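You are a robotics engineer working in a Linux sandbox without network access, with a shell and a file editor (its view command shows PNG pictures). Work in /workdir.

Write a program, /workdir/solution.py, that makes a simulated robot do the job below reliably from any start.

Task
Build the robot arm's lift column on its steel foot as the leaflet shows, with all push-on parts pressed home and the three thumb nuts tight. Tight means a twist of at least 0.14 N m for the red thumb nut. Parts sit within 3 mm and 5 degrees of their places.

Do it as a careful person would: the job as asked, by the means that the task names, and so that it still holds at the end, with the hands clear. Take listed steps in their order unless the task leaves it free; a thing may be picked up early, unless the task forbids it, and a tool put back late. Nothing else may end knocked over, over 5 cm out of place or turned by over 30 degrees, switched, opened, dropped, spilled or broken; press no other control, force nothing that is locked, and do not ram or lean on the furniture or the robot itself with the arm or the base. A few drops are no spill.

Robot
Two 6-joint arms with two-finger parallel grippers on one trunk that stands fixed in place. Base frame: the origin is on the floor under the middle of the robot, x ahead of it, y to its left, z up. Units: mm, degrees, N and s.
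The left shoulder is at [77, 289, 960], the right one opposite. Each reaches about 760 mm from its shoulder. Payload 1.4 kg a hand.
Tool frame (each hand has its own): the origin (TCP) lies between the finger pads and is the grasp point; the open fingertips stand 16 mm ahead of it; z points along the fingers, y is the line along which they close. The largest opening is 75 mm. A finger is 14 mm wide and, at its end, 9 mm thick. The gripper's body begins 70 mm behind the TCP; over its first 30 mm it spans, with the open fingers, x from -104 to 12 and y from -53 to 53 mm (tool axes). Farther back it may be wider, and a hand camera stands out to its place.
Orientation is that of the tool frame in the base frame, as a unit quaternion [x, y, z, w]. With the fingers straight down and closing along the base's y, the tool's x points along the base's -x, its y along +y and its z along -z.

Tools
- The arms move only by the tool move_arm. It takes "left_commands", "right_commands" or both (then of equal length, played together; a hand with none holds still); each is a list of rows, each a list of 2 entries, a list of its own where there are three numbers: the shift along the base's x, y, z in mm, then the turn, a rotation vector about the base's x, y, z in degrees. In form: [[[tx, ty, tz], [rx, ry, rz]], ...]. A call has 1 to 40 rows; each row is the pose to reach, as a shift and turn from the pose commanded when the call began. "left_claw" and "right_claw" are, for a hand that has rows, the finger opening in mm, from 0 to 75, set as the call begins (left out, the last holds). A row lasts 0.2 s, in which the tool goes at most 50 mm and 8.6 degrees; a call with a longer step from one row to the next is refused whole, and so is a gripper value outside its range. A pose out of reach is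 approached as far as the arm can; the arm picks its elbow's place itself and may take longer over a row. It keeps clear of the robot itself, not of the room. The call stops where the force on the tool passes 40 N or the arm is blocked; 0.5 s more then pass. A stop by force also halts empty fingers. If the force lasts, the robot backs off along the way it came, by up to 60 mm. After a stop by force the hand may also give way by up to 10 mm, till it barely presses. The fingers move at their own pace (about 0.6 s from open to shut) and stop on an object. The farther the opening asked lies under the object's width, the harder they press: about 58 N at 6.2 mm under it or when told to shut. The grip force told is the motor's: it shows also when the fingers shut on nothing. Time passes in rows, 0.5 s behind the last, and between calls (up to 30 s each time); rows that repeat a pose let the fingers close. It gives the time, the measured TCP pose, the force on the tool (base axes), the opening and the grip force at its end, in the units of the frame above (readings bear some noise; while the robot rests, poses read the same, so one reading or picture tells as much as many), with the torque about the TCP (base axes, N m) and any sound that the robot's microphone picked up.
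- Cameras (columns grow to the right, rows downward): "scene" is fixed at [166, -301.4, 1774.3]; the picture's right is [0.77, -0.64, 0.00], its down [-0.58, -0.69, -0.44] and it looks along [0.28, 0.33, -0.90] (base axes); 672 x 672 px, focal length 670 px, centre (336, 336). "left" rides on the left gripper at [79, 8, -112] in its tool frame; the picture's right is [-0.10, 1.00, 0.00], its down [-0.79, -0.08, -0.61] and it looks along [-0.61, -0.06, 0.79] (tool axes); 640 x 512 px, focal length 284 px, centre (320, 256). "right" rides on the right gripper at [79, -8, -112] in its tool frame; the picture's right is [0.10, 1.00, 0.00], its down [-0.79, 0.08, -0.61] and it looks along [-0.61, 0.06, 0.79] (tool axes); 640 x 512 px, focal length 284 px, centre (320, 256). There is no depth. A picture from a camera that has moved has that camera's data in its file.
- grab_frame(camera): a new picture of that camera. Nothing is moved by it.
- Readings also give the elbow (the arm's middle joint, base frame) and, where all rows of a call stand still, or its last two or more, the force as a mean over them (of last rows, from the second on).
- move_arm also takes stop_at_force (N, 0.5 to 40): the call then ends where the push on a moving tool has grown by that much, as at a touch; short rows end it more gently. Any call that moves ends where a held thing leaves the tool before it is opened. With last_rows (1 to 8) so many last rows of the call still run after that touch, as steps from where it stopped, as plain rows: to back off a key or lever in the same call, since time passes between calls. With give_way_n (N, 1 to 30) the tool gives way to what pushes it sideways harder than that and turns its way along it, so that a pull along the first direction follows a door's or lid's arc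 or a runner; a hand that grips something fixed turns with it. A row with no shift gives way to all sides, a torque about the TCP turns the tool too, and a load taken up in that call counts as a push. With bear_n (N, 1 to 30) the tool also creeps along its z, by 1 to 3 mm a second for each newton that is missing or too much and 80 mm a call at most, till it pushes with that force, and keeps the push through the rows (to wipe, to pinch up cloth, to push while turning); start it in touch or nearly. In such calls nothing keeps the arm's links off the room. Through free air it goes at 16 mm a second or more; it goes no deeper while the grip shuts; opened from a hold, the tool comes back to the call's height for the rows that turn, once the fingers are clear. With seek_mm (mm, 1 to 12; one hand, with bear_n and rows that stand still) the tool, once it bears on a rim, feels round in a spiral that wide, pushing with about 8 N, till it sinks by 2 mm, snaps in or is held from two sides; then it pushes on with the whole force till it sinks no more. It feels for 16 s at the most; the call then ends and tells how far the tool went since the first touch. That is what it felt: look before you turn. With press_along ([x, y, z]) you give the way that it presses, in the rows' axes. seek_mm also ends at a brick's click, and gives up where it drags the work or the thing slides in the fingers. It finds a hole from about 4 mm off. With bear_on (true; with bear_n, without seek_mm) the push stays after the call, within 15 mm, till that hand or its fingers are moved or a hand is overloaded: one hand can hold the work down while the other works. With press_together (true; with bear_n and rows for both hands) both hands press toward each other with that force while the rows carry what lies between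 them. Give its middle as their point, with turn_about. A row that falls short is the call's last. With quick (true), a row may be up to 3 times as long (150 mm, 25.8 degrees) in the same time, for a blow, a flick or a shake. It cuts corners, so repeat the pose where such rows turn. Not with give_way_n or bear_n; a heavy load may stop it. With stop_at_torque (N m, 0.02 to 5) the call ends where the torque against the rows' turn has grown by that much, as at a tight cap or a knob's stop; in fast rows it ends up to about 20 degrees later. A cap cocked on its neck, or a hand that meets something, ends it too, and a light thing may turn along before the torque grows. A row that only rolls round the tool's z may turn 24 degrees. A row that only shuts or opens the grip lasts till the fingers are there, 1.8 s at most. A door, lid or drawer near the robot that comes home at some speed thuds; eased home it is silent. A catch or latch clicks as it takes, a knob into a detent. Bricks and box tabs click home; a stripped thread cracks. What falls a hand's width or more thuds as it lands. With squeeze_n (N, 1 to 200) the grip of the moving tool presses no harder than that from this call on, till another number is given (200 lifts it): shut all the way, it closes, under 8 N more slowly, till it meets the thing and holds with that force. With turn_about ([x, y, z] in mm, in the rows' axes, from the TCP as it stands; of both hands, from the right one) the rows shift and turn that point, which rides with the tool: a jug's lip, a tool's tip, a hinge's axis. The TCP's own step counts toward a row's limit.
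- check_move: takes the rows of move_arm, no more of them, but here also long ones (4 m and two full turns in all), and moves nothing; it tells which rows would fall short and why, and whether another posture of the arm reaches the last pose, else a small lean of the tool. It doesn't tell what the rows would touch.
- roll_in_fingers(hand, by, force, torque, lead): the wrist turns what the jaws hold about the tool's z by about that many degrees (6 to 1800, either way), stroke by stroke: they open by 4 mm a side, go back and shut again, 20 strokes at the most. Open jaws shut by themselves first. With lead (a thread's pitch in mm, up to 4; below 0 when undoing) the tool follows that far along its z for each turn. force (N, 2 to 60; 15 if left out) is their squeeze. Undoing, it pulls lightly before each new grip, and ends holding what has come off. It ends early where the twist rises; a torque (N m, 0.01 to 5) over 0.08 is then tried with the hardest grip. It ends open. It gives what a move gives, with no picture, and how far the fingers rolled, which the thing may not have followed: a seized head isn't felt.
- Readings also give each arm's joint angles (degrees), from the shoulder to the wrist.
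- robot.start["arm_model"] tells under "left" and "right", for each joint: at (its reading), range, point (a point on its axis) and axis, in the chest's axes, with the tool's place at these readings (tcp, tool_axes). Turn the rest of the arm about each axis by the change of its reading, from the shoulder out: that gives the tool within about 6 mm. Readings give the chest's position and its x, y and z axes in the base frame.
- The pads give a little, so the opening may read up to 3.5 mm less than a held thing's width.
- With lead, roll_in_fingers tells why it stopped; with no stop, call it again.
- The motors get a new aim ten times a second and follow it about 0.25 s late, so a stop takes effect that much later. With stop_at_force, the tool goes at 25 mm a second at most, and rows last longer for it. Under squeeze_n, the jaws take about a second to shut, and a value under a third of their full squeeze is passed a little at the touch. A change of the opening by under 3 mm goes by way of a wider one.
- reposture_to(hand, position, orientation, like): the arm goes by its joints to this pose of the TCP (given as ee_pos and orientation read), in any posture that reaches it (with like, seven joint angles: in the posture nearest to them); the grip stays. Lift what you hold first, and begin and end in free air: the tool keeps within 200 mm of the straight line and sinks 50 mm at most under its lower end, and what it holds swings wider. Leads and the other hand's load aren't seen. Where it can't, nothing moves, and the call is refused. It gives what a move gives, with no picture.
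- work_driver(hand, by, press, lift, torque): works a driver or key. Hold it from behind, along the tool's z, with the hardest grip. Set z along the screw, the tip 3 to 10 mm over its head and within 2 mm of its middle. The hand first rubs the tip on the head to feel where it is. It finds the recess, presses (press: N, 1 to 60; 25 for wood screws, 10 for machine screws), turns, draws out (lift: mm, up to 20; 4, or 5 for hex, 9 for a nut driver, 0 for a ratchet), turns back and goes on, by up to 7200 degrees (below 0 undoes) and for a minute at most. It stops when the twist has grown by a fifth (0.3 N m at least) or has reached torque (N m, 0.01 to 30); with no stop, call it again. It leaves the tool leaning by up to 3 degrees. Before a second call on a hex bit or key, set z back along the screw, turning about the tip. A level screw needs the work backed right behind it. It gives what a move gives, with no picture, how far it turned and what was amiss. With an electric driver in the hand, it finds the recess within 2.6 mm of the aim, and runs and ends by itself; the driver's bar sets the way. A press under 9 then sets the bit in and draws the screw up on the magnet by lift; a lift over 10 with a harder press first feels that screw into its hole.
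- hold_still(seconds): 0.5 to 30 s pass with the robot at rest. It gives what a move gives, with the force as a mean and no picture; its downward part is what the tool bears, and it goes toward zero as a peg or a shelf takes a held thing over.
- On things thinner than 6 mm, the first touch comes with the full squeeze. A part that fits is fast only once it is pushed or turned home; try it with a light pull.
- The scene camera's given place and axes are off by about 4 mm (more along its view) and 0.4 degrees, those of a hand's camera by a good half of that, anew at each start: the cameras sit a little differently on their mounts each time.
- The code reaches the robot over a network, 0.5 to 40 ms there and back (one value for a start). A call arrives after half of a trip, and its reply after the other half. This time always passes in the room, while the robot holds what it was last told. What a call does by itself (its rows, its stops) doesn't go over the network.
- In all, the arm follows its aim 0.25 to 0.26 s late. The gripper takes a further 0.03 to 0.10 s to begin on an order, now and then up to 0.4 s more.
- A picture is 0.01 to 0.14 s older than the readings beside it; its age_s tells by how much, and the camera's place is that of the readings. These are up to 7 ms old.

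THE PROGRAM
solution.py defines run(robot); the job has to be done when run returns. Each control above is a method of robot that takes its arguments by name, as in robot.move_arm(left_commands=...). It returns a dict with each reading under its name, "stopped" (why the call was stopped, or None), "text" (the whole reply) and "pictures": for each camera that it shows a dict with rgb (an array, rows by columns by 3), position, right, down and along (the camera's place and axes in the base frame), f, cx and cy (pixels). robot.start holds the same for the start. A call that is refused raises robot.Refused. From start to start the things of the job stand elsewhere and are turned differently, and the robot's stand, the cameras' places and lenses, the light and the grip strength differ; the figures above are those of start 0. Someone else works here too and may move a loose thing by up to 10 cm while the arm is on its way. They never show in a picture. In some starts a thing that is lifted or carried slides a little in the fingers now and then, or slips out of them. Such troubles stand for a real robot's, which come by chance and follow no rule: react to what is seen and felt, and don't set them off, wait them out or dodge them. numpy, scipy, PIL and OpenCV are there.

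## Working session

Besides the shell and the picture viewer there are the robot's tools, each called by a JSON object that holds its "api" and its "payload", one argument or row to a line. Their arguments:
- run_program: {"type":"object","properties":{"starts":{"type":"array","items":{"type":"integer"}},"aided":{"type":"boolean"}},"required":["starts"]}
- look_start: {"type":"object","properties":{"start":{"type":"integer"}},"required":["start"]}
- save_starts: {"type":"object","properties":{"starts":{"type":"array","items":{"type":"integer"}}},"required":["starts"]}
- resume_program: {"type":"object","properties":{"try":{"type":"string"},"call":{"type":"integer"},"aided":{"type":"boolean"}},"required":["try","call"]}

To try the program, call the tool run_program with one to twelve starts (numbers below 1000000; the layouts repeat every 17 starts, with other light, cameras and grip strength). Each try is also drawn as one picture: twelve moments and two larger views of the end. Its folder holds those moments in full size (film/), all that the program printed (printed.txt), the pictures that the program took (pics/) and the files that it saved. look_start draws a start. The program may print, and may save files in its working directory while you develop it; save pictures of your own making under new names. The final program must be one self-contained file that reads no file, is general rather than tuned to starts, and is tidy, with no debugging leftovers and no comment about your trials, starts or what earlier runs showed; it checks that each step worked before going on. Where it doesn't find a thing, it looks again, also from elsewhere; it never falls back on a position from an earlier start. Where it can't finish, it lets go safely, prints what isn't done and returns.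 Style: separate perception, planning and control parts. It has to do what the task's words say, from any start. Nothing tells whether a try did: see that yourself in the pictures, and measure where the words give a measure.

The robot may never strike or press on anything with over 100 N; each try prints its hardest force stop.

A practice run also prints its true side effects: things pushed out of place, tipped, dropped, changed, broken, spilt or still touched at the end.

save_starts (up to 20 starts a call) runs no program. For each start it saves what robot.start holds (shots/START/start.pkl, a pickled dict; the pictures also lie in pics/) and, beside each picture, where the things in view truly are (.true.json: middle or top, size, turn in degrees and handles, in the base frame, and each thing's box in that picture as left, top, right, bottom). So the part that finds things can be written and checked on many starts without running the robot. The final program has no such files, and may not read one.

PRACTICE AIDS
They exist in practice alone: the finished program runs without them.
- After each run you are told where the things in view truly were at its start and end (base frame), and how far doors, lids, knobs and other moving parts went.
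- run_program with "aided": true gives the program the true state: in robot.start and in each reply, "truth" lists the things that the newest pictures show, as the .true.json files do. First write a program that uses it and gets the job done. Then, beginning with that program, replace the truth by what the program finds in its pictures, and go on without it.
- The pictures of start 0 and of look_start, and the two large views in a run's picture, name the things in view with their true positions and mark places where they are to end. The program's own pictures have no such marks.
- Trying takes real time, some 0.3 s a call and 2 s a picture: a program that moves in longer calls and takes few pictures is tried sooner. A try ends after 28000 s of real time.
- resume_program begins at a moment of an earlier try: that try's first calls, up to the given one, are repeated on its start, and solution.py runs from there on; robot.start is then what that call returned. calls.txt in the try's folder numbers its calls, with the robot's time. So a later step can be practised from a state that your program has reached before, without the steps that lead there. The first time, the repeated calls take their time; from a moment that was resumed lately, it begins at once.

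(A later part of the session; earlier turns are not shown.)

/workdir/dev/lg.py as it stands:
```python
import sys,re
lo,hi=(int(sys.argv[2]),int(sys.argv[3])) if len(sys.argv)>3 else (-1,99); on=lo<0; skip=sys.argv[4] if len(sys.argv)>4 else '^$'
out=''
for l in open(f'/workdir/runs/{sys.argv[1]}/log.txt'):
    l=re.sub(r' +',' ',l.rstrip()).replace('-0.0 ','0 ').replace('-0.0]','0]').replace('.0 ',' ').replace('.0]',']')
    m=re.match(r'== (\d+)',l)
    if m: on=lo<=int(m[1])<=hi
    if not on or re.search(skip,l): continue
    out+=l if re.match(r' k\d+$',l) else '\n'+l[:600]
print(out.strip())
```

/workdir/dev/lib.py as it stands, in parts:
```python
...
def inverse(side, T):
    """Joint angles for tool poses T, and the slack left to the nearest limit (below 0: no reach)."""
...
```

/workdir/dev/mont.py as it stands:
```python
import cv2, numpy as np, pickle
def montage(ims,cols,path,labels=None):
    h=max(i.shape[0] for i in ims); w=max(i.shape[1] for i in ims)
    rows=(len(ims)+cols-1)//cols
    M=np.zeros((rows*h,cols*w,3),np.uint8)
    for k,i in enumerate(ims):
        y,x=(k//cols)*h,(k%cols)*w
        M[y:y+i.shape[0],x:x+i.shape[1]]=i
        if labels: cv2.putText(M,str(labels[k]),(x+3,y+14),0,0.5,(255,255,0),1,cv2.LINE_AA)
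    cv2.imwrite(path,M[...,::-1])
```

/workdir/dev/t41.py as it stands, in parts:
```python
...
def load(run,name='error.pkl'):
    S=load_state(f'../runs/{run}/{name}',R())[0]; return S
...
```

```bash
cd /workdir/dev; python lg.py 030_start81 12 12 | cut -c1-420 | head -60; ls ../runs/030_start81; tail -30 ../runs/030_start81/calls.txt | cut -c1-250; cat ../runs/030_start81/printed.txt | tail
```

```text
== 12 pinion (0, -52, 126) call 478 t 1348.9 cpu 365
 plan True right merit 29.1 tilt -15 grip (0,0,4) 23.4 drop 0 stroke 0 heading 177.5 t 1348.9
 pick fit 0.82 [0.9 -0.6 0.1 -2 -4.4 0] k67
 closer 0.80 [0.3 0.5 0.1 1.9 -2.1 0] k68
 hold [1.7 0 -1.5 0 -19.8 0]
 shut c487 F [2.1 1.3 -0.9] w 22.3
 vantage 0.57 8
 anchor (0.74,0.66) [-0.5 0.4 -0.4] [-1 1 0.3] held 0.68 [1.3 0.3 3.1 0.1 0 0] slid 0.71 [1.3 0.3 3.1 0.1 0 0] k69
 off [2.4 1.6 10.8 0.4 -0.5 0] truth ([0.9 -1.2],[19 34],0,4)
 17:19.3 [-1.4 0.5] -0.30 ; foot 0.65 1510 [0.7 -0.9 0.4 -0.4 -0.1 -0.3] ([350 166 838],-86.0,0)
 TROUBLE Trouble('it lies badly in the hand') fit_part:2258>put_on:2240>run:1915>work_on:1989>pass_gate:1996>align:1971
 set down c498 d [13.7 8] F [2 0.3 -0.4] w 22.3 stopped in row 5 (right hand): the force on the to
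 plan True right merit 29.8 tilt 32 grip (0,0,4) 23.4 drop 0 stroke 0 heading 81.5 t 1429.0
 TROUBLE Trouble('there is no free way') fit_part:2256>pick:2178>travel:1693
 plan True left merit 29.5 tilt 45 grip (0,0,4) 23.4 drop 0 stroke 0 heading -26.5 t 1429.0
 TROUBLE Trouble('there is no free way') fit_part:2256>pick:2176>park:1707>travel:1693
 plan True right merit 29.2 tilt 45 grip (0,0,4) 23.4 drop 0 stroke 0 heading 69.5 t 1429.0
 TROUBLE Trouble('there is no free way') fit_part:2256>pick:2178>travel:1693
 plan True right merit 26.8 tilt 32 grip (0,0,4) 23.4 drop 0 stroke 0 heading 81.5 t 1429.0
 TROUBLE Trouble('there is no free way') fit_part:2256>pick:2178>travel:1693
 plan True left merit 26.5 tilt 45 grip (0,0,4) 23.4 drop 0 stroke 0 heading -26.5 t 1429.0
 TROUBLE Trouble('there is no free way') fit_part:2256>pick:2176>park:1707>travel:1693
 plan True right merit 26.2 tilt 45 grip (0,0,4) 23.4 drop 0 stroke 0 heading 69.5 t 1429.0
 TROUBLE Trouble('there is no free way') fit_part:2256>pick:2178>travel:1693
 plan True right merit 25.6 tilt -10 grip (0,0,4) 23.4 drop 0 stroke 0 heading 177.5 t 1429.0
 TROUBLE Trouble('there is no free way') fit_part:2256>pick:2178>travel:1693
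 plan True right merit 23.8 tilt 32 grip (0,0,4) 23.4 drop 0 stroke 0 heading 81.5 t 1429.0
 TROUBLE Trouble('there is no free way') fit_part:2256>pick:2178>travel:1693
 plan True left merit 23.5 tilt 45 grip (0,0,4) 23.4 drop 0 stroke 0 heading -26.5 t 1429.0
 TROUBLE Trouble('there is no free way') fit_part:2256>pick:2176>park:1707>travel:1693
ERR Failure('it failed time and again: there is no free way') run:2401>fit_part:2267 t 1429.0
calls.txt
error.pkl
film
film.png
k001_pick.pkl
k002_close.pkl
k003_pick.pkl
k004_close.pkl
k005_sense.pkl
k006_sense.pkl
k007_done.pkl
k008_pick.pkl
k009_close.pkl
k010_sense.pkl
k011_sense.pkl
k012_done.pkl
k013_pick.pkl
k014_close.pkl
k015_sense.pkl
k016_sense.pkl
k017_done.pkl
k018_pick.pkl
k019_close.pkl
k020_sense.pkl
k021_sense.pkl
k022_done.pkl
k023_pick.pkl
k024_close.pkl
k025_sense.pkl
k026_sense.pkl
k027_sense.pkl
k028_done.pkl
k029_pick.pkl
k030_close.pkl
k031_sense.pkl
k032_sense.pkl
k033_done.pkl
k034_pick.pkl
k035_close.pkl
k036_sense.pkl
k037_sense.pkl
k038_done.pkl
k039_pick.pkl
k040_close.pkl
k041_sense.pkl
k042_sense.pkl
k043_done.pkl
k044_pick.pkl
k045_close.pkl
k046_sense.pkl
k047_sense.pkl
k048_done.pkl
k049_pick.pkl
k050_pick.pkl
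k051_close.pkl
k052_sense.pkl
k053_sense.pkl
k054_done.pkl
k055_pick.pkl
k056_close.pkl
k057_sense.pkl
k058_sense.pkl
k059_done.pkl
k060_pick.pkl
k061_close.pkl
k062_pick.pkl
k063_close.pkl
k064_sense.pkl
k065_sense.pkl
k066_done.pkl
k067_pick.pkl
k068_close.pkl
k069_sense.pkl
log.txt
pics
printed.txt
solution.py
state0.pkl
state1.pkl
state10.pkl
state11.pkl
state12.pkl
state2.pkl
state3.pkl
state4.pkl
state5.pkl
state6.pkl
state7.pkl
state8.pkl
state9.pkl
471 1341.8 s move_arm
472 1343.6 s move_arm
473 1345.2 s move_arm
474 1347.0 s move_arm
475 1348.9 s move_arm
476 1349.8 s grab_frame
477 1351.2 s grab_frame
478 1354.9 s grab_frame
479 1362.5 s move_arm
480 1366.4 s move_arm
481 1369.8 s move_arm
482 1371.6 s move_arm
483 1372.4 s grab_frame
484 1377.4 s move_arm
485 1378.3 s grab_frame
486 1380.9 s move_arm
487 1383.1 s move_arm
488 1385.3 s move_arm
489 1393.1 s move_arm
490 1398.8 s move_arm
491 1399.7 s grab_frame
492 1401.0 s grab_frame
493 1405.8 s move_arm
494 1406.7 s grab_frame
495 1413.5 s move_arm
496 1421.2 s move_arm
497 1423.0 s move_arm
498 1425.4 s move_arm
499 1427.2 s move_arm
500 1429.0 s move_arm
```

```bash
cd /workdir/dev; cat lg.py; cat devkit.py | head -120; cat exp11.py; grep -n "== 12" -A14 ../runs/030_start81/log.txt | cut -c1-600
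```

```text
import sys,re
lo,hi=(int(sys.argv[2]),int(sys.argv[3])) if len(sys.argv)>3 else (-1,99); on=lo<0; skip=sys.argv[4] if len(sys.argv)>4 else '^$'
out=''
for l in open(f'/workdir/runs/{sys.argv[1]}/log.txt'):
    l=re.sub(r' +',' ',l.rstrip()).replace('-0.0 ','0 ').replace('-0.0]','0]').replace('.0 ',' ').replace('.0]',']')
    m=re.match(r'== (\d+)',l)
    if m: on=lo<=int(m[1])<=hi
    if not on or re.search(skip,l): continue
    out+=l if re.match(r' k\d+$',l) else '\n'+l[:600]
print(out.strip())
import sys, pickle, time, traceback, json
np.set_printoptions(precision=2,suppress=True,linewidth=190)
LEAF=Shape(prisms=[box(t*0.5,200,-215,215,0,t*0.866+12) for t in range(0,300,12)])
class Spy:
    def __init__(s,robot):
        s.robot=robot; s.start=robot.start; s.Refused=robot.Refused; s.n=0; s.clock=0; s.truth=robot.start.get('truth',[]); s.all=list(s.truth)
    def __getattr__(s,name):
        def call(**kw):
            s.n+=1; r=getattr(s.robot,name)(**kw); s.clock=r.get('clock',s.clock); s.last=r; s.truth=r.get('truth',s.truth); s.all+=r.get('truth',[]) if name=='grab_frame' else []
            return r
        return call
def truth_pose(t,oy=0): return hinge(2,t.get('yaw',0),(*t['centre'][:2],TABLE))@pose([0,oy,0])
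def azimuth(side,p): return np.degrees(np.arctan2(p[1]-300*side,p[0]-60))
def draw(view,items,scale=3,crop=None,color=(255,0,255)):
    x0,y0,x1,y1=crop or (0,0,view.rgb.shape[1],view.rgb.shape[0])
    im=cv2.resize(view.rgb[y0:y1,x0:x1],None,fx=scale,fy=scale,interpolation=cv2.INTER_CUBIC)
    for i,(sh,T) in enumerate(items):
        _,uv,_=view.outline(alone(sh),T,[(a,b,0) for a,b in items[:i]+items[i+1:]])
        for u in uv: cv2.circle(im,(int(round(((u[0]-x0+.5)*scale-.5)*8)),int(round(((u[1]-y0+.5)*scale-.5)*8))),5,color if i==0 else (0,255,255),-1,cv2.LINE_AA,3)
    return im
def around(view,p,half):
    u=np.round(view.project(np.array([p],float))[0]).astype(int); h,w=view.rgb.shape[:2]
    x=int(np.clip(u[0]-half,0,w-2*half)); y=int(np.clip(u[1]-half,0,h-2*half)); return (x,y,x+2*half,y+2*half)
NAMES={'stepper motor':(MOTOR,3.5),'orange carriage':(CARRIAGE,-7),'white top plate':(PLATE,-29),'blue micro servo':(SERVO,0),'limit switch module':(SWITCH,0),'red-sealed ball bearing':(BEARING,0),
 'black bump stop':(STOP,0),'blue shaft coupler':(COUPLER,0),'yellow pinion':(PINION,0),'flanged rod bearing':(BUSH,0),'threaded spindle':(SPINDLE,0),'purple hand wheel':(WHEEL,0),'red thumb nut':(NUT,0)}
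KINDS={k.name:k for k in list(globals().values()) if isinstance(k,Kind)}
def truth_add(b,truth):
    for t in truth:
        if t['name'] in NAMES:
            k,oy=NAMES[t['name']]; T=raised(truth_pose(t,oy),4*(k is SPINDLE))
            if t['foot_top_z'][0]<750 and np.linalg.norm(T[:2,3]-b.foot[:2,3])>70 and not any(x.kind is k and np.linalg.norm(x.pose[:2,3]-T[:2,3])<10 for x in b.loose): b.loose.append(Thing(k,T))
def truth_bench(truth,b=None):
    tr={t['name']:t for t in truth}; b=b or Bench(); b.stand=Thing(STAND,truth_pose(tr['column foot'],-5)); b.built=alone(FOOT); sp=tr['threaded spindle']['centre']
    b.unseen=[(LEAF,pose([sp[0]+66,sp[1]+60,TABLE])),(CUP,pose([sp[0],sp[1],TABLE])),(Shape(prisms=[box(0,900,-790,sp[1]-400,0,235)]),pose([0,0,TABLE]))]
    truth_add(b,truth); b.mat=np.array([[-290,-269],[250,379]])+sp[:2]; return b
import io
class Pk(pickle.Pickler):
    def persistent_id(s,o):
        if isinstance(o,Spy): return ('robot',)
        if isinstance(o,type) and o.__module__==Spy.__module__: return ('class',o.__name__)
        if isinstance(o,Kind): return ('kind',o.name)
        if isinstance(o,Shape):
            for k in KINDS.values():
                if k.shape is o: return ('shape',k.name)
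            if o is FOOT: return ('foot',)
def save_state(path,obj):
    with open(path,'wb') as f: Pk(f).dump(obj)
def load_state(path,robot=None):
    class U(pickle.Unpickler):
        def persistent_load(s,p): return globals()[p[1]] if p[0]=='class' else robot if p[0]=='robot' else FOOT if p[0]=='foot' else KINDS[p[1]] if p[0]=='kind' else KINDS[p[1]].shape
    return U(open(path,'rb')).load()
def freeze(v):
    return dict(rgb=v.rgb,f=v.focal,centre=v.centre,camera=v.camera,tool=v.tool,opening=v.opening,side=v.arm.side)
def thaw(d):
    v=View(dict(rgb=d['rgb'],f=d['f'],cx=d['centre'][0]+.5,cy=d['centre'][1]+.5),d['camera'],[(hand_shape(d['opening']),d['tool'],1.2)]); v.tool=d['tool']; v.side=d['side']; v.opening=d['opening']; return v
def report(b,T,stand,every=False):
    G=stand.pose@inv(b.foot); out=[]; tr=[(x.kind,G@x.pose) for x in b.loose]; ds=[]
    for t in T:
        d=[(np.linalg.norm(P[:2,3]-t.pose[:2,3]),wrap(yaw_of(P)-yaw_of(t.pose),360/max(k.symmetry,1))*bool(k.symmetry)) for k,P in tr if k is t.kind]
        d=min(d) if d else (-1,0); other=[k.name[:6] for k,P in tr if k is not t.kind and np.linalg.norm(P[:2,3]-t.pose[:2,3])<15]
        o=f'{t.kind.name[:4]} {t.quality*100:.0f}'+(f' {d[0]:.0f}' if 0<=d[0]<15 else ' ?' if t.kind in (NUT,WHEEL) and not other else f' FALSE{other}{t.pose[:2,3].round()}')+(f'/{d[1]:.0f}' if abs(d[1])>4 else '')
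        if every or t.quality<SURE or 'F' in o or '/' in o: out.append(o)
        if 0<=d[0]<15: ds.append(d[0])
    print('  ',len(T),'; '.join(out),'| err',np.round(np.percentile(ds or [0],(50,100)),1))
    m=[(k.name,P[:2,3].round().tolist()) for k,P in tr if not any(t.kind is k and np.linalg.norm(P[:2,3]-t.pose[:2,3])<15 for t in T)]
    if m: print('   missed:',m)
KEPT=0
def keep(tag,views,items):
    global KEPT
    KEPT+=1
    pickle.dump(dict(tag=tag,views=[freeze(v) for v in views],items=[(n,T) for n,T in items]),open(f'k{KEPT:03d}_{tag}.pkl','wb')); print(f'  k{KEPT}')
def fmt(x):
    if isinstance(x,(float,np.floating)): return f'{x:.2f}' if abs(x)<2 else f'{x:.1f}'
    if isinstance(x,np.ndarray): return '['+' '.join(f'{v:.1f}' for v in x.ravel())+']'
    if isinstance(x,(tuple,list)): return '('+','.join(map(fmt,x))+')'
    return str(x)
def log(*a,end='\n'): print(' ',*map(fmt,a),end=end)
def tell(arm,tag='',T=None):
    log(tag,f'c{arm.robot.n}',*([] if T is None else ['d',(arm.pose-T)[:2,3]]),'F',arm.reading('contact_force'),'w',arm.opening,str(arm.reply['stopped'] or '')[:50],arm.sounds)
def truth_of(b,robot,kind,goal):
    out=[]; F=[t for t in robot.all if t['name']=='column foot']
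    if not F: return out
    foot=truth_pose(F[-1],-5); seat=inv(b.foot)@goal
    for t in robot.truth:
        if t['name'] in NAMES and NAMES[t['name']][0] is kind and np.linalg.norm(np.array(t['centre'][:2])-foot[:2,3])<85:
            out.append((apply(inv(foot),[truth_pose(t,NAMES[t['name']][1])[:3,3]])[0][:2]-seat[:2,3],np.array(t['foot_top_z'])-TABLE-seat[2,3],round(wrap(t['yaw']-F[-1]['yaw'],180))*bool(kind.symmetry),t['tilt']))
    return sorted(out,key=lambda o:np.linalg.norm(o[0]))[0] if out else ()
def where(e): return '>'.join(f'{f.f_code.co_name}:{n}' for f,n in traceback.walk_tb(e.__traceback__))
def truth_foot(robot):
    F=[t for t in robot.truth if t['name']=='column foot']
    return (np.array(F[0]['centre']),F[0]['yaw'],F[0]['tilt']) if F else ()
def run(robot):
    sys.stdout=open('log.txt','w',buffering=1); robot=Spy(robot)
    import os,glob
    no=os.getcwd().split('start')[-1]; cfg=json.load(open('/workdir/dev/cfg.json')); cfg=cfg.get(no,cfg); i=-1
    try:
        if cfg.get('state'):
            S,robot.n=load_state(cfg['state'],robot)[:2]; H=S.hands
            for a in H.arms: a.reply=robot.start if 'left_ee_pos' in robot.start else a.reply; a.sounds=''
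        else:
            H=Hands([Arm(robot,h) for h in SIDES],Bench()); S=Scout(H); S.survey()
            if robot.all: report(truth_bench(robot.all),H.bench.loose,H.bench.stand)
            else: print(len(H.bench.loose),'found')
        F=Fitter(H,S); STEPS=[(k,s) for k in ORDER for s in k.seats]
        for i in cfg['list'] if 'list' in cfg else range(*cfg['steps']):
            kind,seat=STEPS[i]; save_state(f'state{i}.pkl',(S,robot.n)); print('==',i,kind.name,seat,'call',robot.n,'t',robot.clock,'cpu',round(time.process_time()))
            F.fit_part(kind,seat)
            for v in S.views: v.fade()
            if robot.clock>cfg.get('until',9999): break
        for a in H.arms: H.park(a)
        save_state(f'state{i+1}.pkl',(S,robot.n)); print('== 99 end call',robot.n,'t',robot.clock)
    except Exception as e:
        print('ERR',repr(e)[:200],where(e),'t',robot.clock)
        for v in S.views: v.fade()
        save_state('error.pkl',(S,robot.n))
262:== 12 pinion (0, -52, 126) call 478 t 1348.9 cpu 365
263-  plan True right merit 29.1 tilt -15 grip (0,0,4) 23.4 drop 0 stroke 0 heading 177.5 t 1348.9
264-  pick fit 0.82 [0.9 -0.6 0.1 -2.0 -4.4 -0.0]
265-  k67
266-  closer 0.80 [0.3 0.5 0.1 1.9 -2.1 0.0]
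267-  k68
268-  hold [1.7 0.0 -1.5 0.0 -19.8 0.0]
269-  shut c487 F [2.1 1.3 -0.9] w 22.3  
270-  vantage 0.57 8
271-  anchor (0.74,0.66) [-0.5 0.4 -0.4] [-1.0 1.0 0.3]  held 0.68 [1.3 0.3 3.1 0.1 0.0 0.0] slid 0.71 [1.3 0.3 3.1 0.1 -0.0 0.0]
272-  k69
273-  off [2.4 1.6 10.8 0.4 -0.5 0.0] truth ([0.9 -1.2],[19.0 34.0],0,4)
274-  17:19.3 [-1.4 0.5] -0.30 ;  foot 0.65 1510 [0.7 -0.9 0.4 -0.4 -0.1 -0.3] ([350.0 166.0 838.0],-86.0,0)
275-  TROUBLE Trouble('it lies badly in the hand') fit_part:2258>put_on:2240>run:1915>work_on:1989>pass_gate:1996>align:1971
276-  set down c498 d [13.7 8.0] F [2.0 0.3 -0.4] w 22.3 stopped in row 5 (right hand): the force on the to 
```

View /workdir/runs/030_start81/film.png

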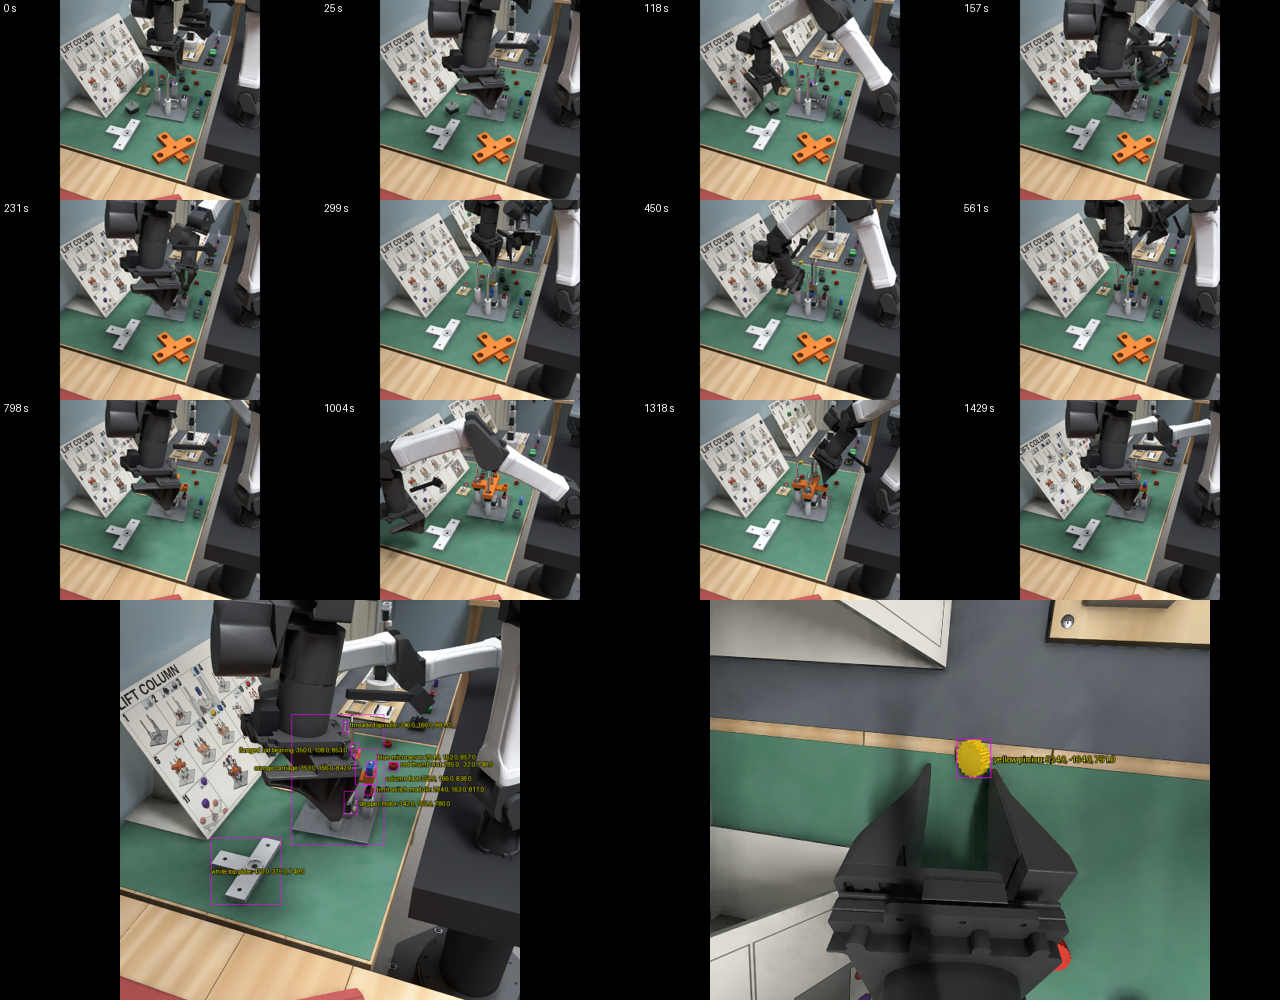

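```bash
cd /workdir/dev; cat t41.py; cat kv.py; cat > t50.py <<'E'
from t41 import *
E
cat > t50.py <<'E'
import pickle
from lib import *
exec(open('devkit.py').read())
for k in ('k067_pick','k068_close','k069_sense'):
    d=pickle.load(open(f'../runs/030_start81/{k}.pkl','rb'))
    v=d['views'][0]; T=v['tool']; print(k,T[:3,3],'z',T[:3,2],'y',T[:3,1],'q',inverse(v['side'],T)); P=d['items'][0][1]; print('  part',P[:3,3],P[:3,2])
E
python t50.py; cat ed.py build.py
```

```text
from kv import *
class R: pass
def load(run,name='error.pkl'):
    S=load_state(f'../runs/{run}/{name}',R())[0]; return S
def table(S,kind,seat,thing):
    b=S.bench; ter=b.terrain(); t2=b.terrain(without=thing); rows=[]
    for arm,(grip,tilt,hold) in product(S.hands.arms,holds_of(kind)):
        m,goal,drop,_=best_place(ter,arm,kind,b.foot@pose(seat),grip,hold); p=best_pick(t2,arm,thing,grip,hold)[0]
        rows.append((m,p,arm.name[0],grip.point,grip.width,tilt,round(yaw_of(hold)),drop))
    print('place',[(round(r[0]),round(r[1]),*r[2:]) for r in sorted(rows,key=lambda r:-r[0])[:8] if r[0]>-50])
    print('pick',[(round(r[0]),round(r[1]),*r[2:]) for r in sorted(rows,key=lambda r:-r[1])[:8] if r[1]>-50])
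if __name__=='__main__':
    S=load('028_start71'); b=S.bench
    table(S,MOTOR,MOTOR.seats[0],[t for t in b.loose if t.kind is MOTOR][0])
    sw=[t for t in json.load(open('../shots/3/pics/000_scene.true.json'))['things']+json.load(open('../shots/3/pics/000_right.true.json'))['things'] if 'switch' in t['name']][0]; print(sw)
    t=Thing(SWITCH,hinge(2,sw['yaw'],(171,-226,TABLE))); b.loose.append(t); b.built.append((MOTOR.shape,pose(MOTOR.seats[0])))
    table(S,SWITCH,SWITCH.seats[0],t)
    S=load('028_start79'); b=S.bench; print(b.fixtures[0][1][:3,3],b.mat.ravel())
    for k in (SERVO,PINION): table(S,k,k.seats[0],[t for t in b.loose if t.kind is k][0])
from lib import *
from mont import montage
import glob
exec(open('devkit.py').read())
def kept(run,n):
    d=pickle.load(open(glob.glob(f'../runs/{run}/k{n:03d}_*.pkl')[0],'rb')); return [thaw(v) for v in d['views']],[(KINDS[a].shape,T) for a,T in d['items']]
if __name__=='__main__':
    run=sys.argv[1]; half=int(sys.argv[2]); scale=float(sys.argv[3]); over=sys.argv[4]=='o'; ims=[]; lab=[]
    for n in sys.argv[5:]:
        V,items=kept(run,int(n.split(':')[0]))
        for j,v in enumerate(V):
            if ':' in n and j!=int(n.split(':')[1]): continue
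            crop=around(v,apply(items[0][1],[(0,0,10)])[0],half) if half else None
            ims.append(draw(v,items if over else [],scale,crop)); lab.append(f'{n}/{j}')
    montage(ims,min(len(ims),max(1,int(1500//ims[0].shape[1]))),'../tmp/a.png',lab)
k067_pick [ 497.93 -171.62  795.72] z [-0.02 -0.03 -1.  ] y [-0.99  0.1   0.01] q (array([21.7 , 56.28, 64.06, 61.25, -1.27, 62.45]), np.float64(26.75160766008449))
  part [ 498.   -168.61  741.97] [-0.06 -0.3   0.95]
k068_close [ 496.77 -167.64  768.  ] z [-0.03 -0.26 -0.97] y [-0.99  0.1   0.  ] q (array([ 26.02,  67.82,  51.88,  68.58, -12.71,  57.19]), np.float64(19.419679232149363))
  part [ 497.53 -168.25  742.14] [-0.03 -0.33  0.94]
k069_sense [274.08 160.05 905.72] z [ 0.56 -0.02 -0.83] y [-0.04 -1.    0.  ] q (array([ 79.75,  48.41,  65.21,  61.1 , -33.94,  99.91]), np.float64(18.087936289646237))
  part [281.11 159.4  887.81] [0.01 0.01 1.  ]
def sub(path, a, b, n=1):
    path=path if path.startswith('/') else [p for p in __import__('glob').glob(f'/workdir/src/{path}*')][0]
    s=open(path).read(); assert s.count(a)>=1, (path,a); assert n==0 or s.count(a)==n,(path,a,s.count(a)); open(path,'w').write(s.replace(a,b))
import glob,sys
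def source(pattern='/workdir/src/[0-9]*.py'):
    return '\n\n'.join(open(f).read().rstrip('\n')+'\n' for f in sorted(glob.glob(pattern)))
if __name__=='__main__':
    open('/workdir/dev/lib.py','w').write(source())
    if len(sys.argv)>1:
        extra='' if sys.argv[1]=='final' else ''.join('\n\n'+open(f'/workdir/dev/{n}.py').read() for n in sys.argv[1:])
        open('/workdir/solution.py','w').write(source()+extra)
```

```bash
cd /workdir/dev; python - <<'E'
import json,glob
for f in sorted(glob.glob('../shots/*/pics/*.true.json')):
    for t in json.load(open(f))['things']:
        if 'pinion' in t['name'] : print(f.split('/')[2],t['centre'],t['tilt'],t['foot_top_z'],end=' | ')
E
python kv.py 030_start81 70 4 o 67 68 69
```

```text
0 [432.0, -272.0, 749.0] 0 [742.0, 755.0] | 0 [432.0, -272.0, 749.0] 0 [742.0, 755.0] | 0 [432.0, -272.0, 749.0] 0 [742.0, 755.0] | 1 [504.0, -203.0, 749.0] 0 [742.0, 755.0] | 1 [504.0, -203.0, 749.0] 0 [742.0, 755.0] | 1 [504.0, -203.0, 749.0] 0 [742.0, 755.0] | 10 [239.0, -73.0, 749.0] 0 [742.0, 755.0] | 10 [239.0, -73.0, 749.0] 0 [742.0, 755.0] | 10 [239.0, -73.0, 749.0] 0 [742.0, 755.0] | 11 [579.0, -148.0, 749.0] 0 [742.0, 755.0] | 11 [579.0, -148.0, 749.0] 0 [742.0, 755.0] | 11 [579.0, -148.0, 749.0] 0 [742.0, 755.0] | 12 [420.0, -250.0, 749.0] 0 [742.0, 755.0] | 12 [420.0, -250.0, 749.0] 0 [742.0, 755.0] | 12 [420.0, -250.0, 749.0] 0 [742.0, 755.0] | 13 [508.0, -168.0, 748.0] 16 [737.0, 759.0] | 13 [508.0, -168.0, 748.0] 16 [737.0, 759.0] | 13 [508.0, -168.0, 748.0] 16 [737.0, 759.0] | 14 [449.0, -319.0, 748.0] 14 [737.0, 759.0] | 14 [449.0, -319.0, 748.0] 14 [737.0, 759.0] | 14 [449.0, -319.0, 748.0] 14 [737.0, 759.0] | 15 [339.0, -71.0, 749.0] 0 [742.0, 755.0] | 15 [339.0, -71.0, 749.0] 0 [742.0, 755.0] | 15 [339.0, -71.0, 749.0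] 0 [742.0, 755.0] | 16 [518.0, -300.0, 749.0] 0 [742.0, 755.0] | 16 [518.0, -300.0, 749.0] 0 [742.0, 755.0] | 16 [518.0, -300.0, 749.0] 0 [742.0, 755.0] | 2 [575.0, -242.0, 749.0] 0 [742.0, 755.0] | 2 [575.0, -242.0, 749.0] 0 [742.0, 755.0] | 2 [575.0, -242.0, 749.0] 0 [742.0, 755.0] | 3 [219.0, -79.0, 749.0] 0 [742.0, 755.0] | 3 [219.0, -79.0, 749.0] 0 [742.0, 755.0] | 3 [219.0, -79.0, 749.0] 0 [742.0, 755.0] | 4 [312.0, -328.0, 749.0] 0 [742.0, 755.0] | 4 [312.0, -328.0, 749.0] 0 [742.0, 755.0] | 4 [312.0, -328.0, 749.0] 0 [742.0, 755.0] | 5 [519.0, -292.0, 749.0] 0 [742.0, 755.0] | 5 [519.0, -292.0, 749.0] 0 [742.0, 755.0] | 5 [519.0, -292.0, 749.0] 0 [742.0, 755.0] | 6 [558.0, -209.0, 749.0] 0 [742.0, 755.0] | 6 [558.0, -209.0, 749.0] 0 [742.0, 755.0] | 6 [558.0, -209.0, 749.0] 0 [742.0, 755.0] | 7 [514.0, -113.0, 749.0] 0 [742.0, 755.0] | 7 [514.0, -113.0, 749.0] 0 [742.0, 755.0] | 7 [514.0, -113.0, 749.0] 0 [742.0, 755.0] | 8 [597.0, -269.0, 748.0] 12 [738.0, 758.0] | 8 [597.0, -269.0, 748.0] 12 [738.0, 758.0] | 8 [597.0, -269.0, 748.0] 12 [738.0, 758.0] | 9 [520.0, -110.0, 749.0] 0 [742.0, 755.0] | 9 [520.0, -110.0, 749.0] 0 [742.0, 755.0] | 9 [520.0, -110.0, 749.0] 0 [742.0, 755.0] | 
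```

View /workdir/tmp/a.png

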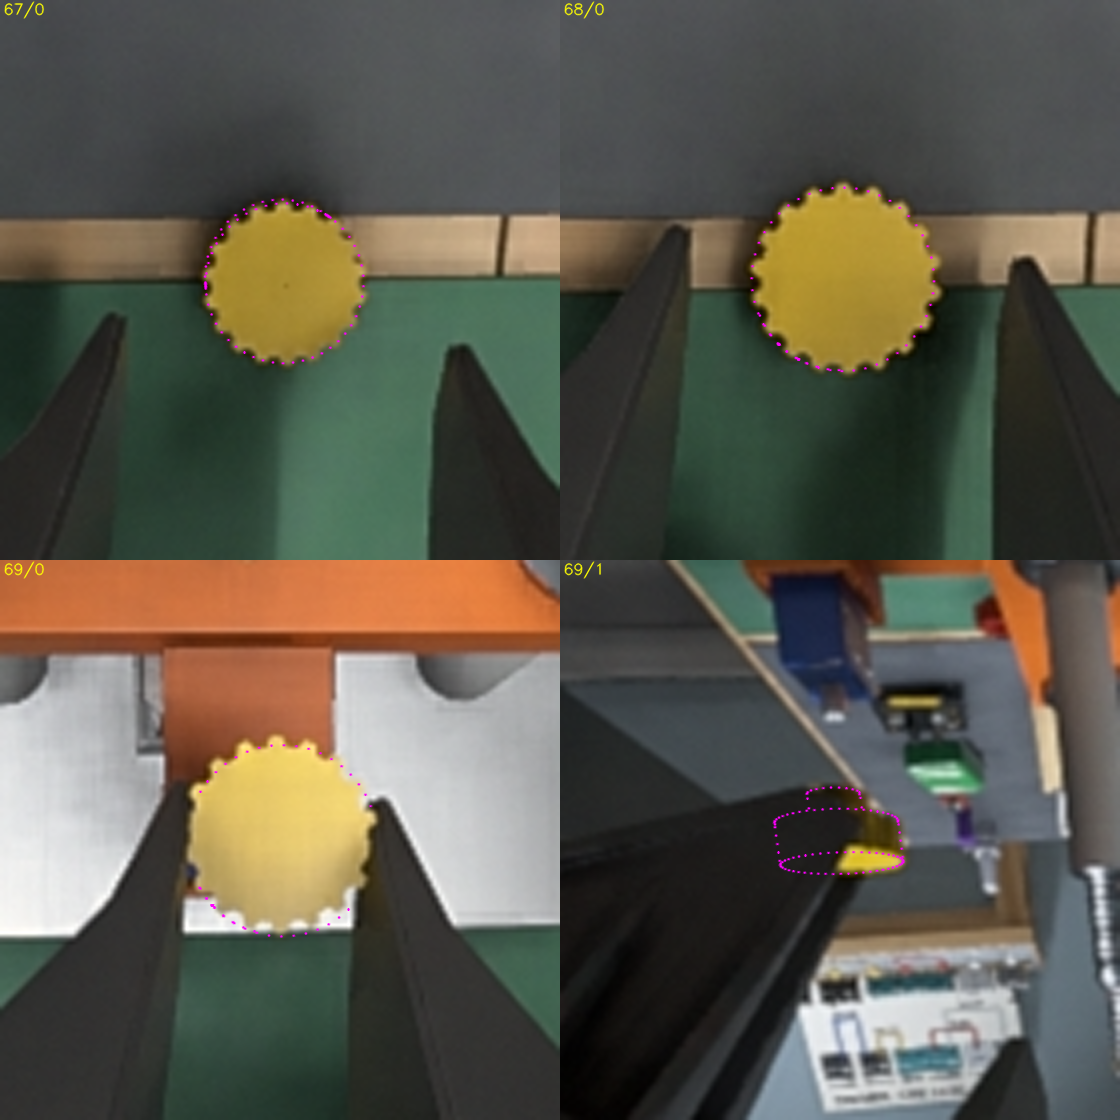

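```bash
cd /workdir/src; cat 43_find.py 49_sight.py
```

```text
# ======================================================================================
# Perception: finding things, and calibrating the arms by them
# ======================================================================================

@dataclass(eq=False)
class Thing:
    """Something that lies on the table. For a round one, the yaw of its pose means nothing."""
    kind: Kind
    pose: np.ndarray
    quality: float = 1
    relays: int = 0
    seen: list = field(default_factory=list)


SURE, LIKELY = 0.76, 0.45


def colour_scores(view, kind, T, guesses, others=(), halo=0.6):
    """How far the picture has a kind's colours on it and not round it, at each of the guessed poses."""
    def shares(colour, spots):
        spots = spots[view.shows(apply(T, spots), [(kind.shape, T, -1.0), *others])]
        return view.lookup(view.colours[colour], view.project(spots, guesses)) / 255

    on = [share.mean(1) for share in map(shares, kind.spots, kind.spots.values()) if share.size] or [np.zeros(len(guesses))]
    around = shares(next(iter(kind.spots)), kind.halo)
    return (np.mean(on, 0) + np.min(on, 0)) / 2 * (1 - halo * around.sum(1) / max(around.shape[1], 4))


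def search(view, kind, T, shifts, yaws=(0,), others=()):
    """Of the poses made from T by these base-frame shifts and own yaws, the likeliest, with its score."""
    best = (-1, T)
    for yaw in yaws:
        turned = T @ hinge(2, yaw)
        guesses = pose(shifts) @ turned
        scores = (edge_scores(view, alone(kind.shape), turned, guesses, others, 120)
                  + 0.6 * colour_scores(view, kind, turned, guesses, others))
        best = max(best, (scores.max(), guesses[scores.argmax()]), key=lambda pair: pair[0])
    return best


def judged(view, kind, result, others):
    """A fit whose quality counts edges and colours alike."""
    colour = colour_scores(view, kind, result.pose, result.pose[None], others)[0]
    return result._replace(quality=np.sqrt(result.quality * colour))


def locate(view, kind, T, reach, turn_reach=0, others=()):
    """Fits a thing that lies on the table within reach of T, turned by up to turn_reach."""
    pixel = np.linalg.norm(view.camera[:3, 3] - T[:3, 3]) / view.focal
    turn_reach = min(turn_reach, 180 / kind.symmetry) if kind.symmetry else 0
    for step in (max(2.5 * pixel, kind.radius / 12), 1.2 * pixel)[int(reach < 12 * pixel and turn_reach < 20):]:
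        turn_step = np.clip(2 * np.degrees(step / kind.radius), 2, 15)
        steps = np.arange(-int(reach / step), int(reach / step) + 1) * step
        yaws = np.arange(-int(turn_reach / turn_step), int(turn_reach / turn_step) + 1) * turn_step
        T = search(view, kind, T, grid(steps, steps, [0]), yaws, others)[1]
        reach, turn_reach = 1.5 * step, turn_step * bool(kind.symmetry)
    level = upright(T, TABLE + kind.rest)
    spread = [4, 4, 0.5 + kind.lean / 8, kind.lean, kind.lean, 6 if kind.symmetry else 1e-3]
    return judged(view, kind, fit([view], alone(kind.shape), T, spread, level, others, (3, 2, 2, 1.5)), others)


def relocate(view, kind, T, reach, others):
    """Fits a thing that is known to lie at about T, in a view from close by. Such a view tells
    well in which direction the thing lies, and badly how far off."""
    across = np.linalg.svd([T[:3, 3] + [0, 0, min(kind.height / 2, 20)] - view.camera[:3, 3]])[2][1:]
    steps = np.arange(-reach, reach + 0.1, 0.75)
    T = search(view, kind, T, grid(steps, steps) @ across, (0, -3, 3, -6, 6) if kind.symmetry else (0,), others)[1]
    spread = [0.5, 0.5, 0.5, kind.lean, kind.lean, 4 if kind.symmetry else 1e-3]
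    return judged(view, kind, fit([view], alone(kind.shape), T, spread, None, others, (3, 2, 2, 1.5)), others)


def showing(views, kind, T, others=()):
    """The views that show most of a thing, the best first."""
    points = apply(T, kind.shape.points[::len(kind.shape.points) // 30 + 1])
    views = [view for view in views if view.shows(points, others).mean() > 0.75]
    return sorted(views, key=lambda view: view.coarseness(T))


SWEEP_CORNER, SWEEP_SIZE, SWEEP_CELL = np.array([140, -540]), (380, 540), 2.0
SWEEP_PLACES = (SWEEP_CORNER + grid(*map(np.arange, SWEEP_SIZE)) * SWEEP_CELL).reshape(*SWEEP_SIZE, 2)


def top_down(views, colour, height):
    """A map of how far the views agree on a colour at this height above the table."""
    plane = np.array([[0, SWEEP_CELL, SWEEP_CORNER[0]], [SWEEP_CELL, 0, SWEEP_CORNER[1]], [0, 0, TABLE + height], [0, 0, 1]])
    total, cover = np.zeros((2, *SWEEP_SIZE), np.float32)
    for view in views:
        lens = np.array([[view.focal, 0, view.centre[0]], [0, view.focal, view.centre[1]], [0, 0, 1]])
        mapping, eye = lens @ inv(view.camera)[:3] @ plane, view.camera[:3, 3]
        depth = mapping[2, 0] * np.arange(SWEEP_SIZE[1]) + mapping[2, 1] * np.arange(SWEEP_SIZE[0])[:, None] + mapping[2, 2]
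        has, clear = (cv2.warpPerspective(image, mapping, SWEEP_SIZE[::-1], flags=cv2.INTER_LINEAR | cv2.WARP_INVERSE_MAP)
                      for image in (view.colours[colour], view.clear))
        weight = clear / 255 * (depth > 30) * (SWEEP_PLACES[..., 0] > shadow_edge(eye)) * (300 / depth.clip(200)) ** 3
        total += weight * has / 255
        cover += weight
    return total / (cover + 0.05)


def find_mat(views):
    """The corners (least and greatest x and y) of the work mat."""
    green = cv2.morphologyEx(np.uint8(top_down(views, "green", 0) > 0.4), cv2.MORPH_OPEN, np.ones((5, 5)))
    _, labels, stats, _ = cv2.connectedComponentsWithStats(green)
    places = SWEEP_PLACES[labels == 1 + stats[1:, cv2.CC_STAT_AREA].argmax()]
    return np.percentile(places, (0.1, 99.9), axis=0)


def find_surroundings(views, mat):
    """The leaflet that leans at the back of the mat, and the space beyond the mat, as bodies."""
    width = int(LEAFLET_WIDTH / SWEEP_CELL)
    green = top_down(views, "green", 0)
    paper, front = cv2.blur(top_down(views, "grey", 0) - green, (width, 11)), cv2.blur(green, (width, 5))
    edge = SWEEP_PLACES[np.unravel_index((np.roll(paper, -5, 0) + np.roll(front, 3, 0)).argmax(), SWEEP_SIZE)]
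    (_, right), (far, left) = mat
    beyond = [box(max(far, edge[0] + 110) + 15, 1200, -900, 900, 0, 900)]
    for distance, height in ((55, 50), (125, 240)):
        beyond += [box(150, 1200, -900, right - distance, 0, height), box(150, 1200, left + distance, 900, 0, height)]
    return [(LEAFLET, pose([*edge, TABLE])), (Shape(prisms=beyond), pose((0, 0, TABLE)))]


def colour_peaks(views, kind, count, allowed=1):
    """The places on the table where the views best agree on a patch of a kind's colours."""
    heat = 0
    for colour, spots in kind.spots.items():
        if colour != "not red":
            share = top_down(views, colour, kind.rest + spots[:, 2].max()) * np.float32(allowed)
            size = max(0.8 * np.linalg.norm(spots[:, :2], axis=1).mean(), 7) / SWEEP_CELL
            share = cv2.GaussianBlur(share, (0, 0), size)
            xx, yy, xy = (cv2.Sobel(share, -1, *order, scale=size ** 2 / 4) for order in ((2, 0), (0, 2), (1, 1)))
            heat += (-(xx + yy) / 2 - np.hypot((xx - yy) / 2, xy)) * (np.float32(allowed) > 0)
    cells = np.argwhere((heat == cv2.dilate(heat, np.ones((13, 13)))) & (heat > 0.01))
    return [pose([*SWEEP_PLACES[tuple(cell)], TABLE + kind.rest]) for cell in cells[np.argsort(-heat[tuple(cells.T)])[:count]]]


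def plug_scores(views, T, others):
    """For each quarter turn of the motor at T, how likely the views make it that its plug is there."""
    scores = []
    for turned in T @ hinge(2, np.arange(4) * 90):
        points, shares = apply(turned, MOTOR_PLUG), [(0.4, 2)]
        for view in views:
            seen = view.project(points[view.shows(points, [(MOTOR.shape, turned, -0.3), *others])])
            shares += [(share / 255, view.coarseness(T) ** -2) for share in view.lookup(view.colours["grey"], seen)]
        scores.append(np.average(np.array(shares)[:, 0], weights=np.array(shares)[:, 1]))
    return np.array(scores)


def recognise(views, kind, T, others):
    """A thing of this kind near T, as the views that show it best have it; or None."""
    thing, qualities, views = Thing(kind, T), [], showing(views, kind, T, others)
    for view in views[:4]:
        result = locate(view, kind, thing.pose, *((10, 8) if thing.seen else (8 + kind.radius / 3, 180)), others)
        if kind in (CARRIAGE, PLATE) and not thing.seen and LIKELY - 0.1 < result.quality < 0.8:
            turned = [locate(view, kind, result.pose @ hinge(2, yaw), 12, 8, others) for yaw in (90, 180, 270)]
            result = max(result, *turned, key=lambda other: other.quality)
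        qualities.append(result.quality)
        if result.quality > LIKELY:
            thing.pose = thing.pose if thing.seen else result.pose
            thing.seen.append((view, result.pose))
        if len(qualities) > 1 and (max(qualities) < LIKELY - 0.1 or sorted(qualities)[-2] > SURE):
            break
    if not thing.seen:
        return None
    thing.quality = np.mean(sorted(qualities + [LIKELY])[-2:])
    if kind is MOTOR:
        scores = plug_scores(views, thing.pose, others)
        quarter = hinge(2, 90 * scores.argmax())
        thing.pose, thing.seen = thing.pose @ quarter, [(view, T @ quarter) for view, T in thing.seen]
        thing.quality = min(thing.quality, LIKELY + 0.05 + np.ptp(np.sort(scores)[-2:]) * 0.7)
    return thing


def beside(mat, places):
    return np.linalg.norm(places - places.clip(*mat), axis=-1)


def open_ground(known, mat):
    """A map of how likely each place of the table is to hold a thing that isn't known yet."""
    free = Terrain(known, platform=PLATFORM).levels[2][cell_of(SWEEP_PLACES)] < TABLE + 3
    return free * np.clip(1.3 - beside(mat, SWEEP_PLACES) / 60, 0.2, 1)


def detect(views, wanted, known, mat):
    """Finds things on the table, given how many of each kind are wanted and the bodies that are known."""
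    others, finds = [(shape, T, 1.0) for shape, T in known + [(PLATFORM, np.eye(4))]], []
    ground, allowed = Terrain(known, platform=PLATFORM), open_ground(known, mat)
    for kind in sorted(wanted, key=lambda kind: "not green" in kind.spots):
        for thing in (thing for thing in finds if "not green" in kind.spots and thing.quality > SURE):
            allowed[np.linalg.norm(SWEEP_PLACES - thing.pose[:2, 3], axis=2) < 0.8 * thing.kind.radius + 6] = 0
        for T in colour_peaks(views, kind, wanted[kind] + (4 if len(wanted) > 3 else 9), allowed):
            if sum(thing.quality > SURE and thing.kind is kind for thing in finds) < wanted[kind] + (kind is NUT):
                thing = recognise(views, kind, T, others)
                if thing and ground.room(apply(raised(thing.pose, 9), kind.shape.surface * [0.8, 0.8, 0])[None], 0)[0] >= 0:
                    finds.append(thing)
    for bearing in [thing for thing in finds if thing.kind is BEARING and thing.quality > 0.55]:
        finds = [thing for thing in finds if thing.kind is not NUT or np.linalg.norm(gap(thing.pose, bearing.pose)[:2]) > 10]
    finds.sort(key=lambda thing: -thing.quality)
    places = np.array([thing.pose[:2, 3] for thing in finds]).reshape(-1, 2)
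    slots = [kind for kind, count in wanted.items() for _ in range(count)]
    merit, choice = np.zeros((len(slots), len(finds))), {}
    for thing, place in zip(finds, places):
        first = np.argmax(np.linalg.norm(places - place, axis=1) < max(17, 0.8 * thing.kind.radius))
        for slot in (slot for slot, kind in enumerate(slots) if kind is thing.kind and (slot, first) not in choice):
            merit[slot, first], choice[slot, first] = thing.quality - LIKELY - 0.25 * (beside(mat, place) > 30), thing
    detect.finds = finds  #dev
    return [choice[pair] for pair in zip(*linear_sum_assignment(merit.clip(0), maximize=True)) if merit[pair] > 0]


def match_foot(view, T, angle, bodies=alone(FOOT)):
    """Fits the foot, with what is built on it, in a view whose pose may be off by so many degrees."""
    start = swing_search(view, bodies, T, angle)
    return fit([view], bodies, start, [30, 30, 30, 10, 10, 10], reaches=(8, 6, 4, 4, 3, 2, 2, 1.5))


def spot_foot(view, mat):
    """The pose in which a view shows the foot standing on the mat, or None."""
    fits = []
    for T in colour_peaks([view], STAND, 3, beside(mat, SWEEP_PLACES) == 0):
        steps = np.arange(-48, 49, 6)
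        score, T = search(view, STAND, T, grid(steps, steps, [0]), np.arange(0, 180, 6))
        if score > 0.4:
            fits += [match_foot(view, T @ hinge(2, yaw), 2) for yaw in (0, 90, 180, 270)]
    for T, quality, edges, _ in sorted(fits, key=lambda result: -result.quality):
        if quality > 0.52 and edges > 400 and lean_of(T) < 12 and abs(T[2, 3] - TABLE) < 45 and beside(mat, T[:2, 3]) == 0:
            return upright(T, TABLE)
    return None


def sight(view, thing, seen):
    """Notes where a view shows a thing, for the calibration."""
    marks = np.array([(0, 0, min(0.7 * thing.kind.height, 25))])
    if thing.kind is STAND:
        marks = np.vstack([grid((-80, 0, 80), (-65, 75), [7]), on_rods(75), on_rods(180)])
    pixels = view.project(marks, seen)
    view.sightings.append((thing, marks[view.inside(pixels)], pixels[view.inside(pixels)]))


def calibrate(arms, views):
    """Fits the errors of both arms, and the places of the things, to all sightings."""
    things = list({thing: 0 for view in views for thing, *_ in view.sightings})
    n, shifts = len(ARM_ERROR_SPREAD), pose(np.eye(3)[:2] * 0.1)
    stiffness = 1 / np.r_[ARM_ERROR_SPREAD, ARM_ERROR_SPREAD, np.tile([30, 30, 10], len(things))] ** 2
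    for tolerance in (30, 5, 2, 1.5):
        normal = np.diag(stiffness)
        pull = -stiffness * np.r_[arms[0].errors, arms[1].errors, np.zeros(3 * len(things))]
        for view in (view for view in views if view.sightings):
            errors = view.arm.errors + 0.1 * np.eye(n + 1, n)
            cameras = view.arm.true_pose(view.joints, view.play, errors) @ view.arm.mount(errors)
            rows, misses, noise = [], [], []
            for thing, marks, pixels in view.sightings:
                moved = np.array([*(shifts @ thing.pose), thing.pose @ hinge(2, 0.1)])
                seen = apply(np.vstack([inv(cameras[-1]) @ moved, inv(cameras) @ thing.pose]), marks)
                seen = (seen[..., :2] / seen[..., 2:] * view.focal + view.centre).reshape(len(seen), -1)
                slopes, row = (seen[:-1] - seen[-1]).T / 0.1, np.zeros((pixels.size, len(stiffness)))
                row[:, 2 * n + 3 * things.index(thing):][:, :3] = slopes[:, :3]
                row[:, n * arms.index(view.arm):][:, :n] = slopes[:, 3:]
                rows.append(row)
                misses.append(pixels.ravel() - seen[-1])
                noise += [0.3 * (1 + (misses[-1] ** 2).mean() / tolerance ** 2) ** 2] * pixels.size
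            rows = np.vstack(rows)
            wobble = rows[:, n * arms.index(view.arm):][:, :6] * 0.08
            weighted = np.linalg.solve(np.diag(noise) + wobble @ wobble.T, rows).T
            normal += weighted @ rows
            pull += weighted @ np.concatenate(misses)
        step = np.linalg.solve(normal, pull)
        for arm, change in zip(arms, step[:2 * n].reshape(2, n)):
            arm.errors = arm.errors + change
        for thing, (x, y, yaw) in zip(things, step[2 * n:].reshape(-1, 3)):
            thing.pose = pose((x, y, 0)) @ thing.pose @ hinge(2, yaw)
    for view in views:
        view.arm.place_view(view)
def anchor(view, bench, place, others=()):
    """Corrects a view's pose by the column's edges, above all by those near a place."""
    pivot = pose(apply(inv(bench.foot), [place])[0])
    start = swing_search(view, bench.built, bench.foot, 2, others)
    result = fit([view], bench.built, start, [3, 3, 3, 0.6, 0.6, 0.6], bench.foot, others, pivot=pivot, near=70)
    if result.quality > 0.3:
        view.set_tool(bench.foot @ inv(result.pose) @ view.tool)
    anchor.quality = result.quality  #dev


def refit_foot(view, bench):
    """Fits the column, which may have been shifted and turned a little on the table."""
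    steps = np.arange(-24, 25, 3)
    guesses = nudge(bench.foot, grid(steps, steps, [0], [0], [0], steps[2:-2] / 1.5))
    start = guesses[edge_scores(view, bench.built, bench.foot, guesses, most=200).argmax()]
    fits = [fit([view], bench.built, T, [10, 10, 2, 0.5, 0.5, 4], reaches=(6, 4, 3, 2, 1.5)) for T in (bench.foot, start)]
    return fits[int(fits[1].quality > fits[0].quality + 0.05)]


def squared_up(place, planned, point):
    """A part's pose in the tool frame once the pads have centred a point of it and set it square to them."""
    R = turn(turn_vector(place[:3, :3] @ planned[:3, :3].T) * [0, 1, 0]) @ planned[:3, :3]
    return pose(apply(place, [point])[0] * [1, 0, 1] - R @ point, R)


SLIDES = np.insert(grid(np.arange(-8, 8.1), [0], np.arange(-8, 8.1), [0], np.arange(-16, 17, 4)), 5, 0, axis=1)


def fit_held(views, bench, kind, gripped, swivel):
    """The fit of a held part, given its pose in the tool frame as it was gripped, and whether it has
    slid since. The first view is the holding hand's own; a second tells how far from that the part is.
    Only of a large part do the pictures tell whether it has tipped between the pads."""
    bodies, others, hold = alone(kind.shape), bench.blockers(), inv(gripped)
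    expected, pads = views[0].tool @ gripped, hinge(2, yaw_of(hold) + 180, apply(hold, [(0, 0, 10)])[0])

    def match(start, spread):
        spread = np.array([*spread, swivel if kind.symmetry else 1e-3])
        result = fit(views[:1], bodies, start, spread, None, others, (7, 5, 4, 3, 2, 1.5), pads)
        if len(views) > 1:
            ray, steps = result.pose[:3, 3] - views[0].camera[:3, 3], np.arange(-7, 7.1, 0.5)
            guesses = pose(steps[:, None] * ray / np.linalg.norm(ray)) @ result.pose
            scores = edge_scores(views[1], bodies, result.pose, guesses, others) * (1 - steps ** 2 / 200)
            result = fit(views, bodies, guesses[scores.argmax()], spread, start, others, (3, 2, 2, 1.5), pads)
        return result

    firm = match(expected, (1.5, 0.8, 2, 0.4, 0.7))
    large = max(kind.radius, kind.height) > 33
    slides = SLIDES[large | (SLIDES[:, 4] == 0)]
    guesses = nudge(expected @ pads, slides) @ inv(pads)
    scores = sum(edge_scores(view, bodies, firm.pose, guesses, others, 150) for view in views)
    scores *= 1 - (slides ** 2 / [900, 1, 900, 1, 3000, 1]).sum(1)
    slid = match(guesses[scores.argmax()], (2, 0.8, 2, 0.4, 3 if large else 0.7))
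    log("held", firm.quality, gap(expected @ pads, firm.pose @ pads), "slid", slid.quality, gap(expected @ pads, slid.pose @ pads))  #dev
    return (slid, True) if slid.quality > firm.quality + 0.07 else (firm, False)


def height_on_column(views, bench, kind, goal):
    """How far above its goal a part is seen, and how surely."""
    others, bodies, best = bench.blockers(), alone(kind.shape), (-1, 0)
    for start in np.arange(4, kind.entry + 10, 10):
        heights = start + np.arange(-5, 5, 0.7)
        T, guesses = raised(goal, start), raised(goal, heights)
        scores = sum(edge_scores(view, bodies, T, guesses, others) + 0.6 * colour_scores(view, kind, T, guesses, others)
                     for view in views)
        best = max(best, (scores.max(), heights[scores.argmax()]))
    spread, findings = [1, 1, 2, 1, 1, 1.5 if kind.symmetry else 1e-3], []
    for height in (best[1], 0)[:1 + (best[1] > 2)]:
        result = fit(views, bodies, raised(goal, height), spread, others=others, reaches=(3, 2, 2, 1.5))
        colour = max(colour_scores(view, kind, result.pose, result.pose[None], others, 0)[0] for view in views)
        findings.append((result.pose[2, 3] - goal[2, 3], np.sqrt(result.quality * colour)))
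    log("on column", best[1], gap(goal, result.pose), result.quality, colour, result.edges, findings)  #dev
    return max(findings, key=lambda finding: finding[1])
```

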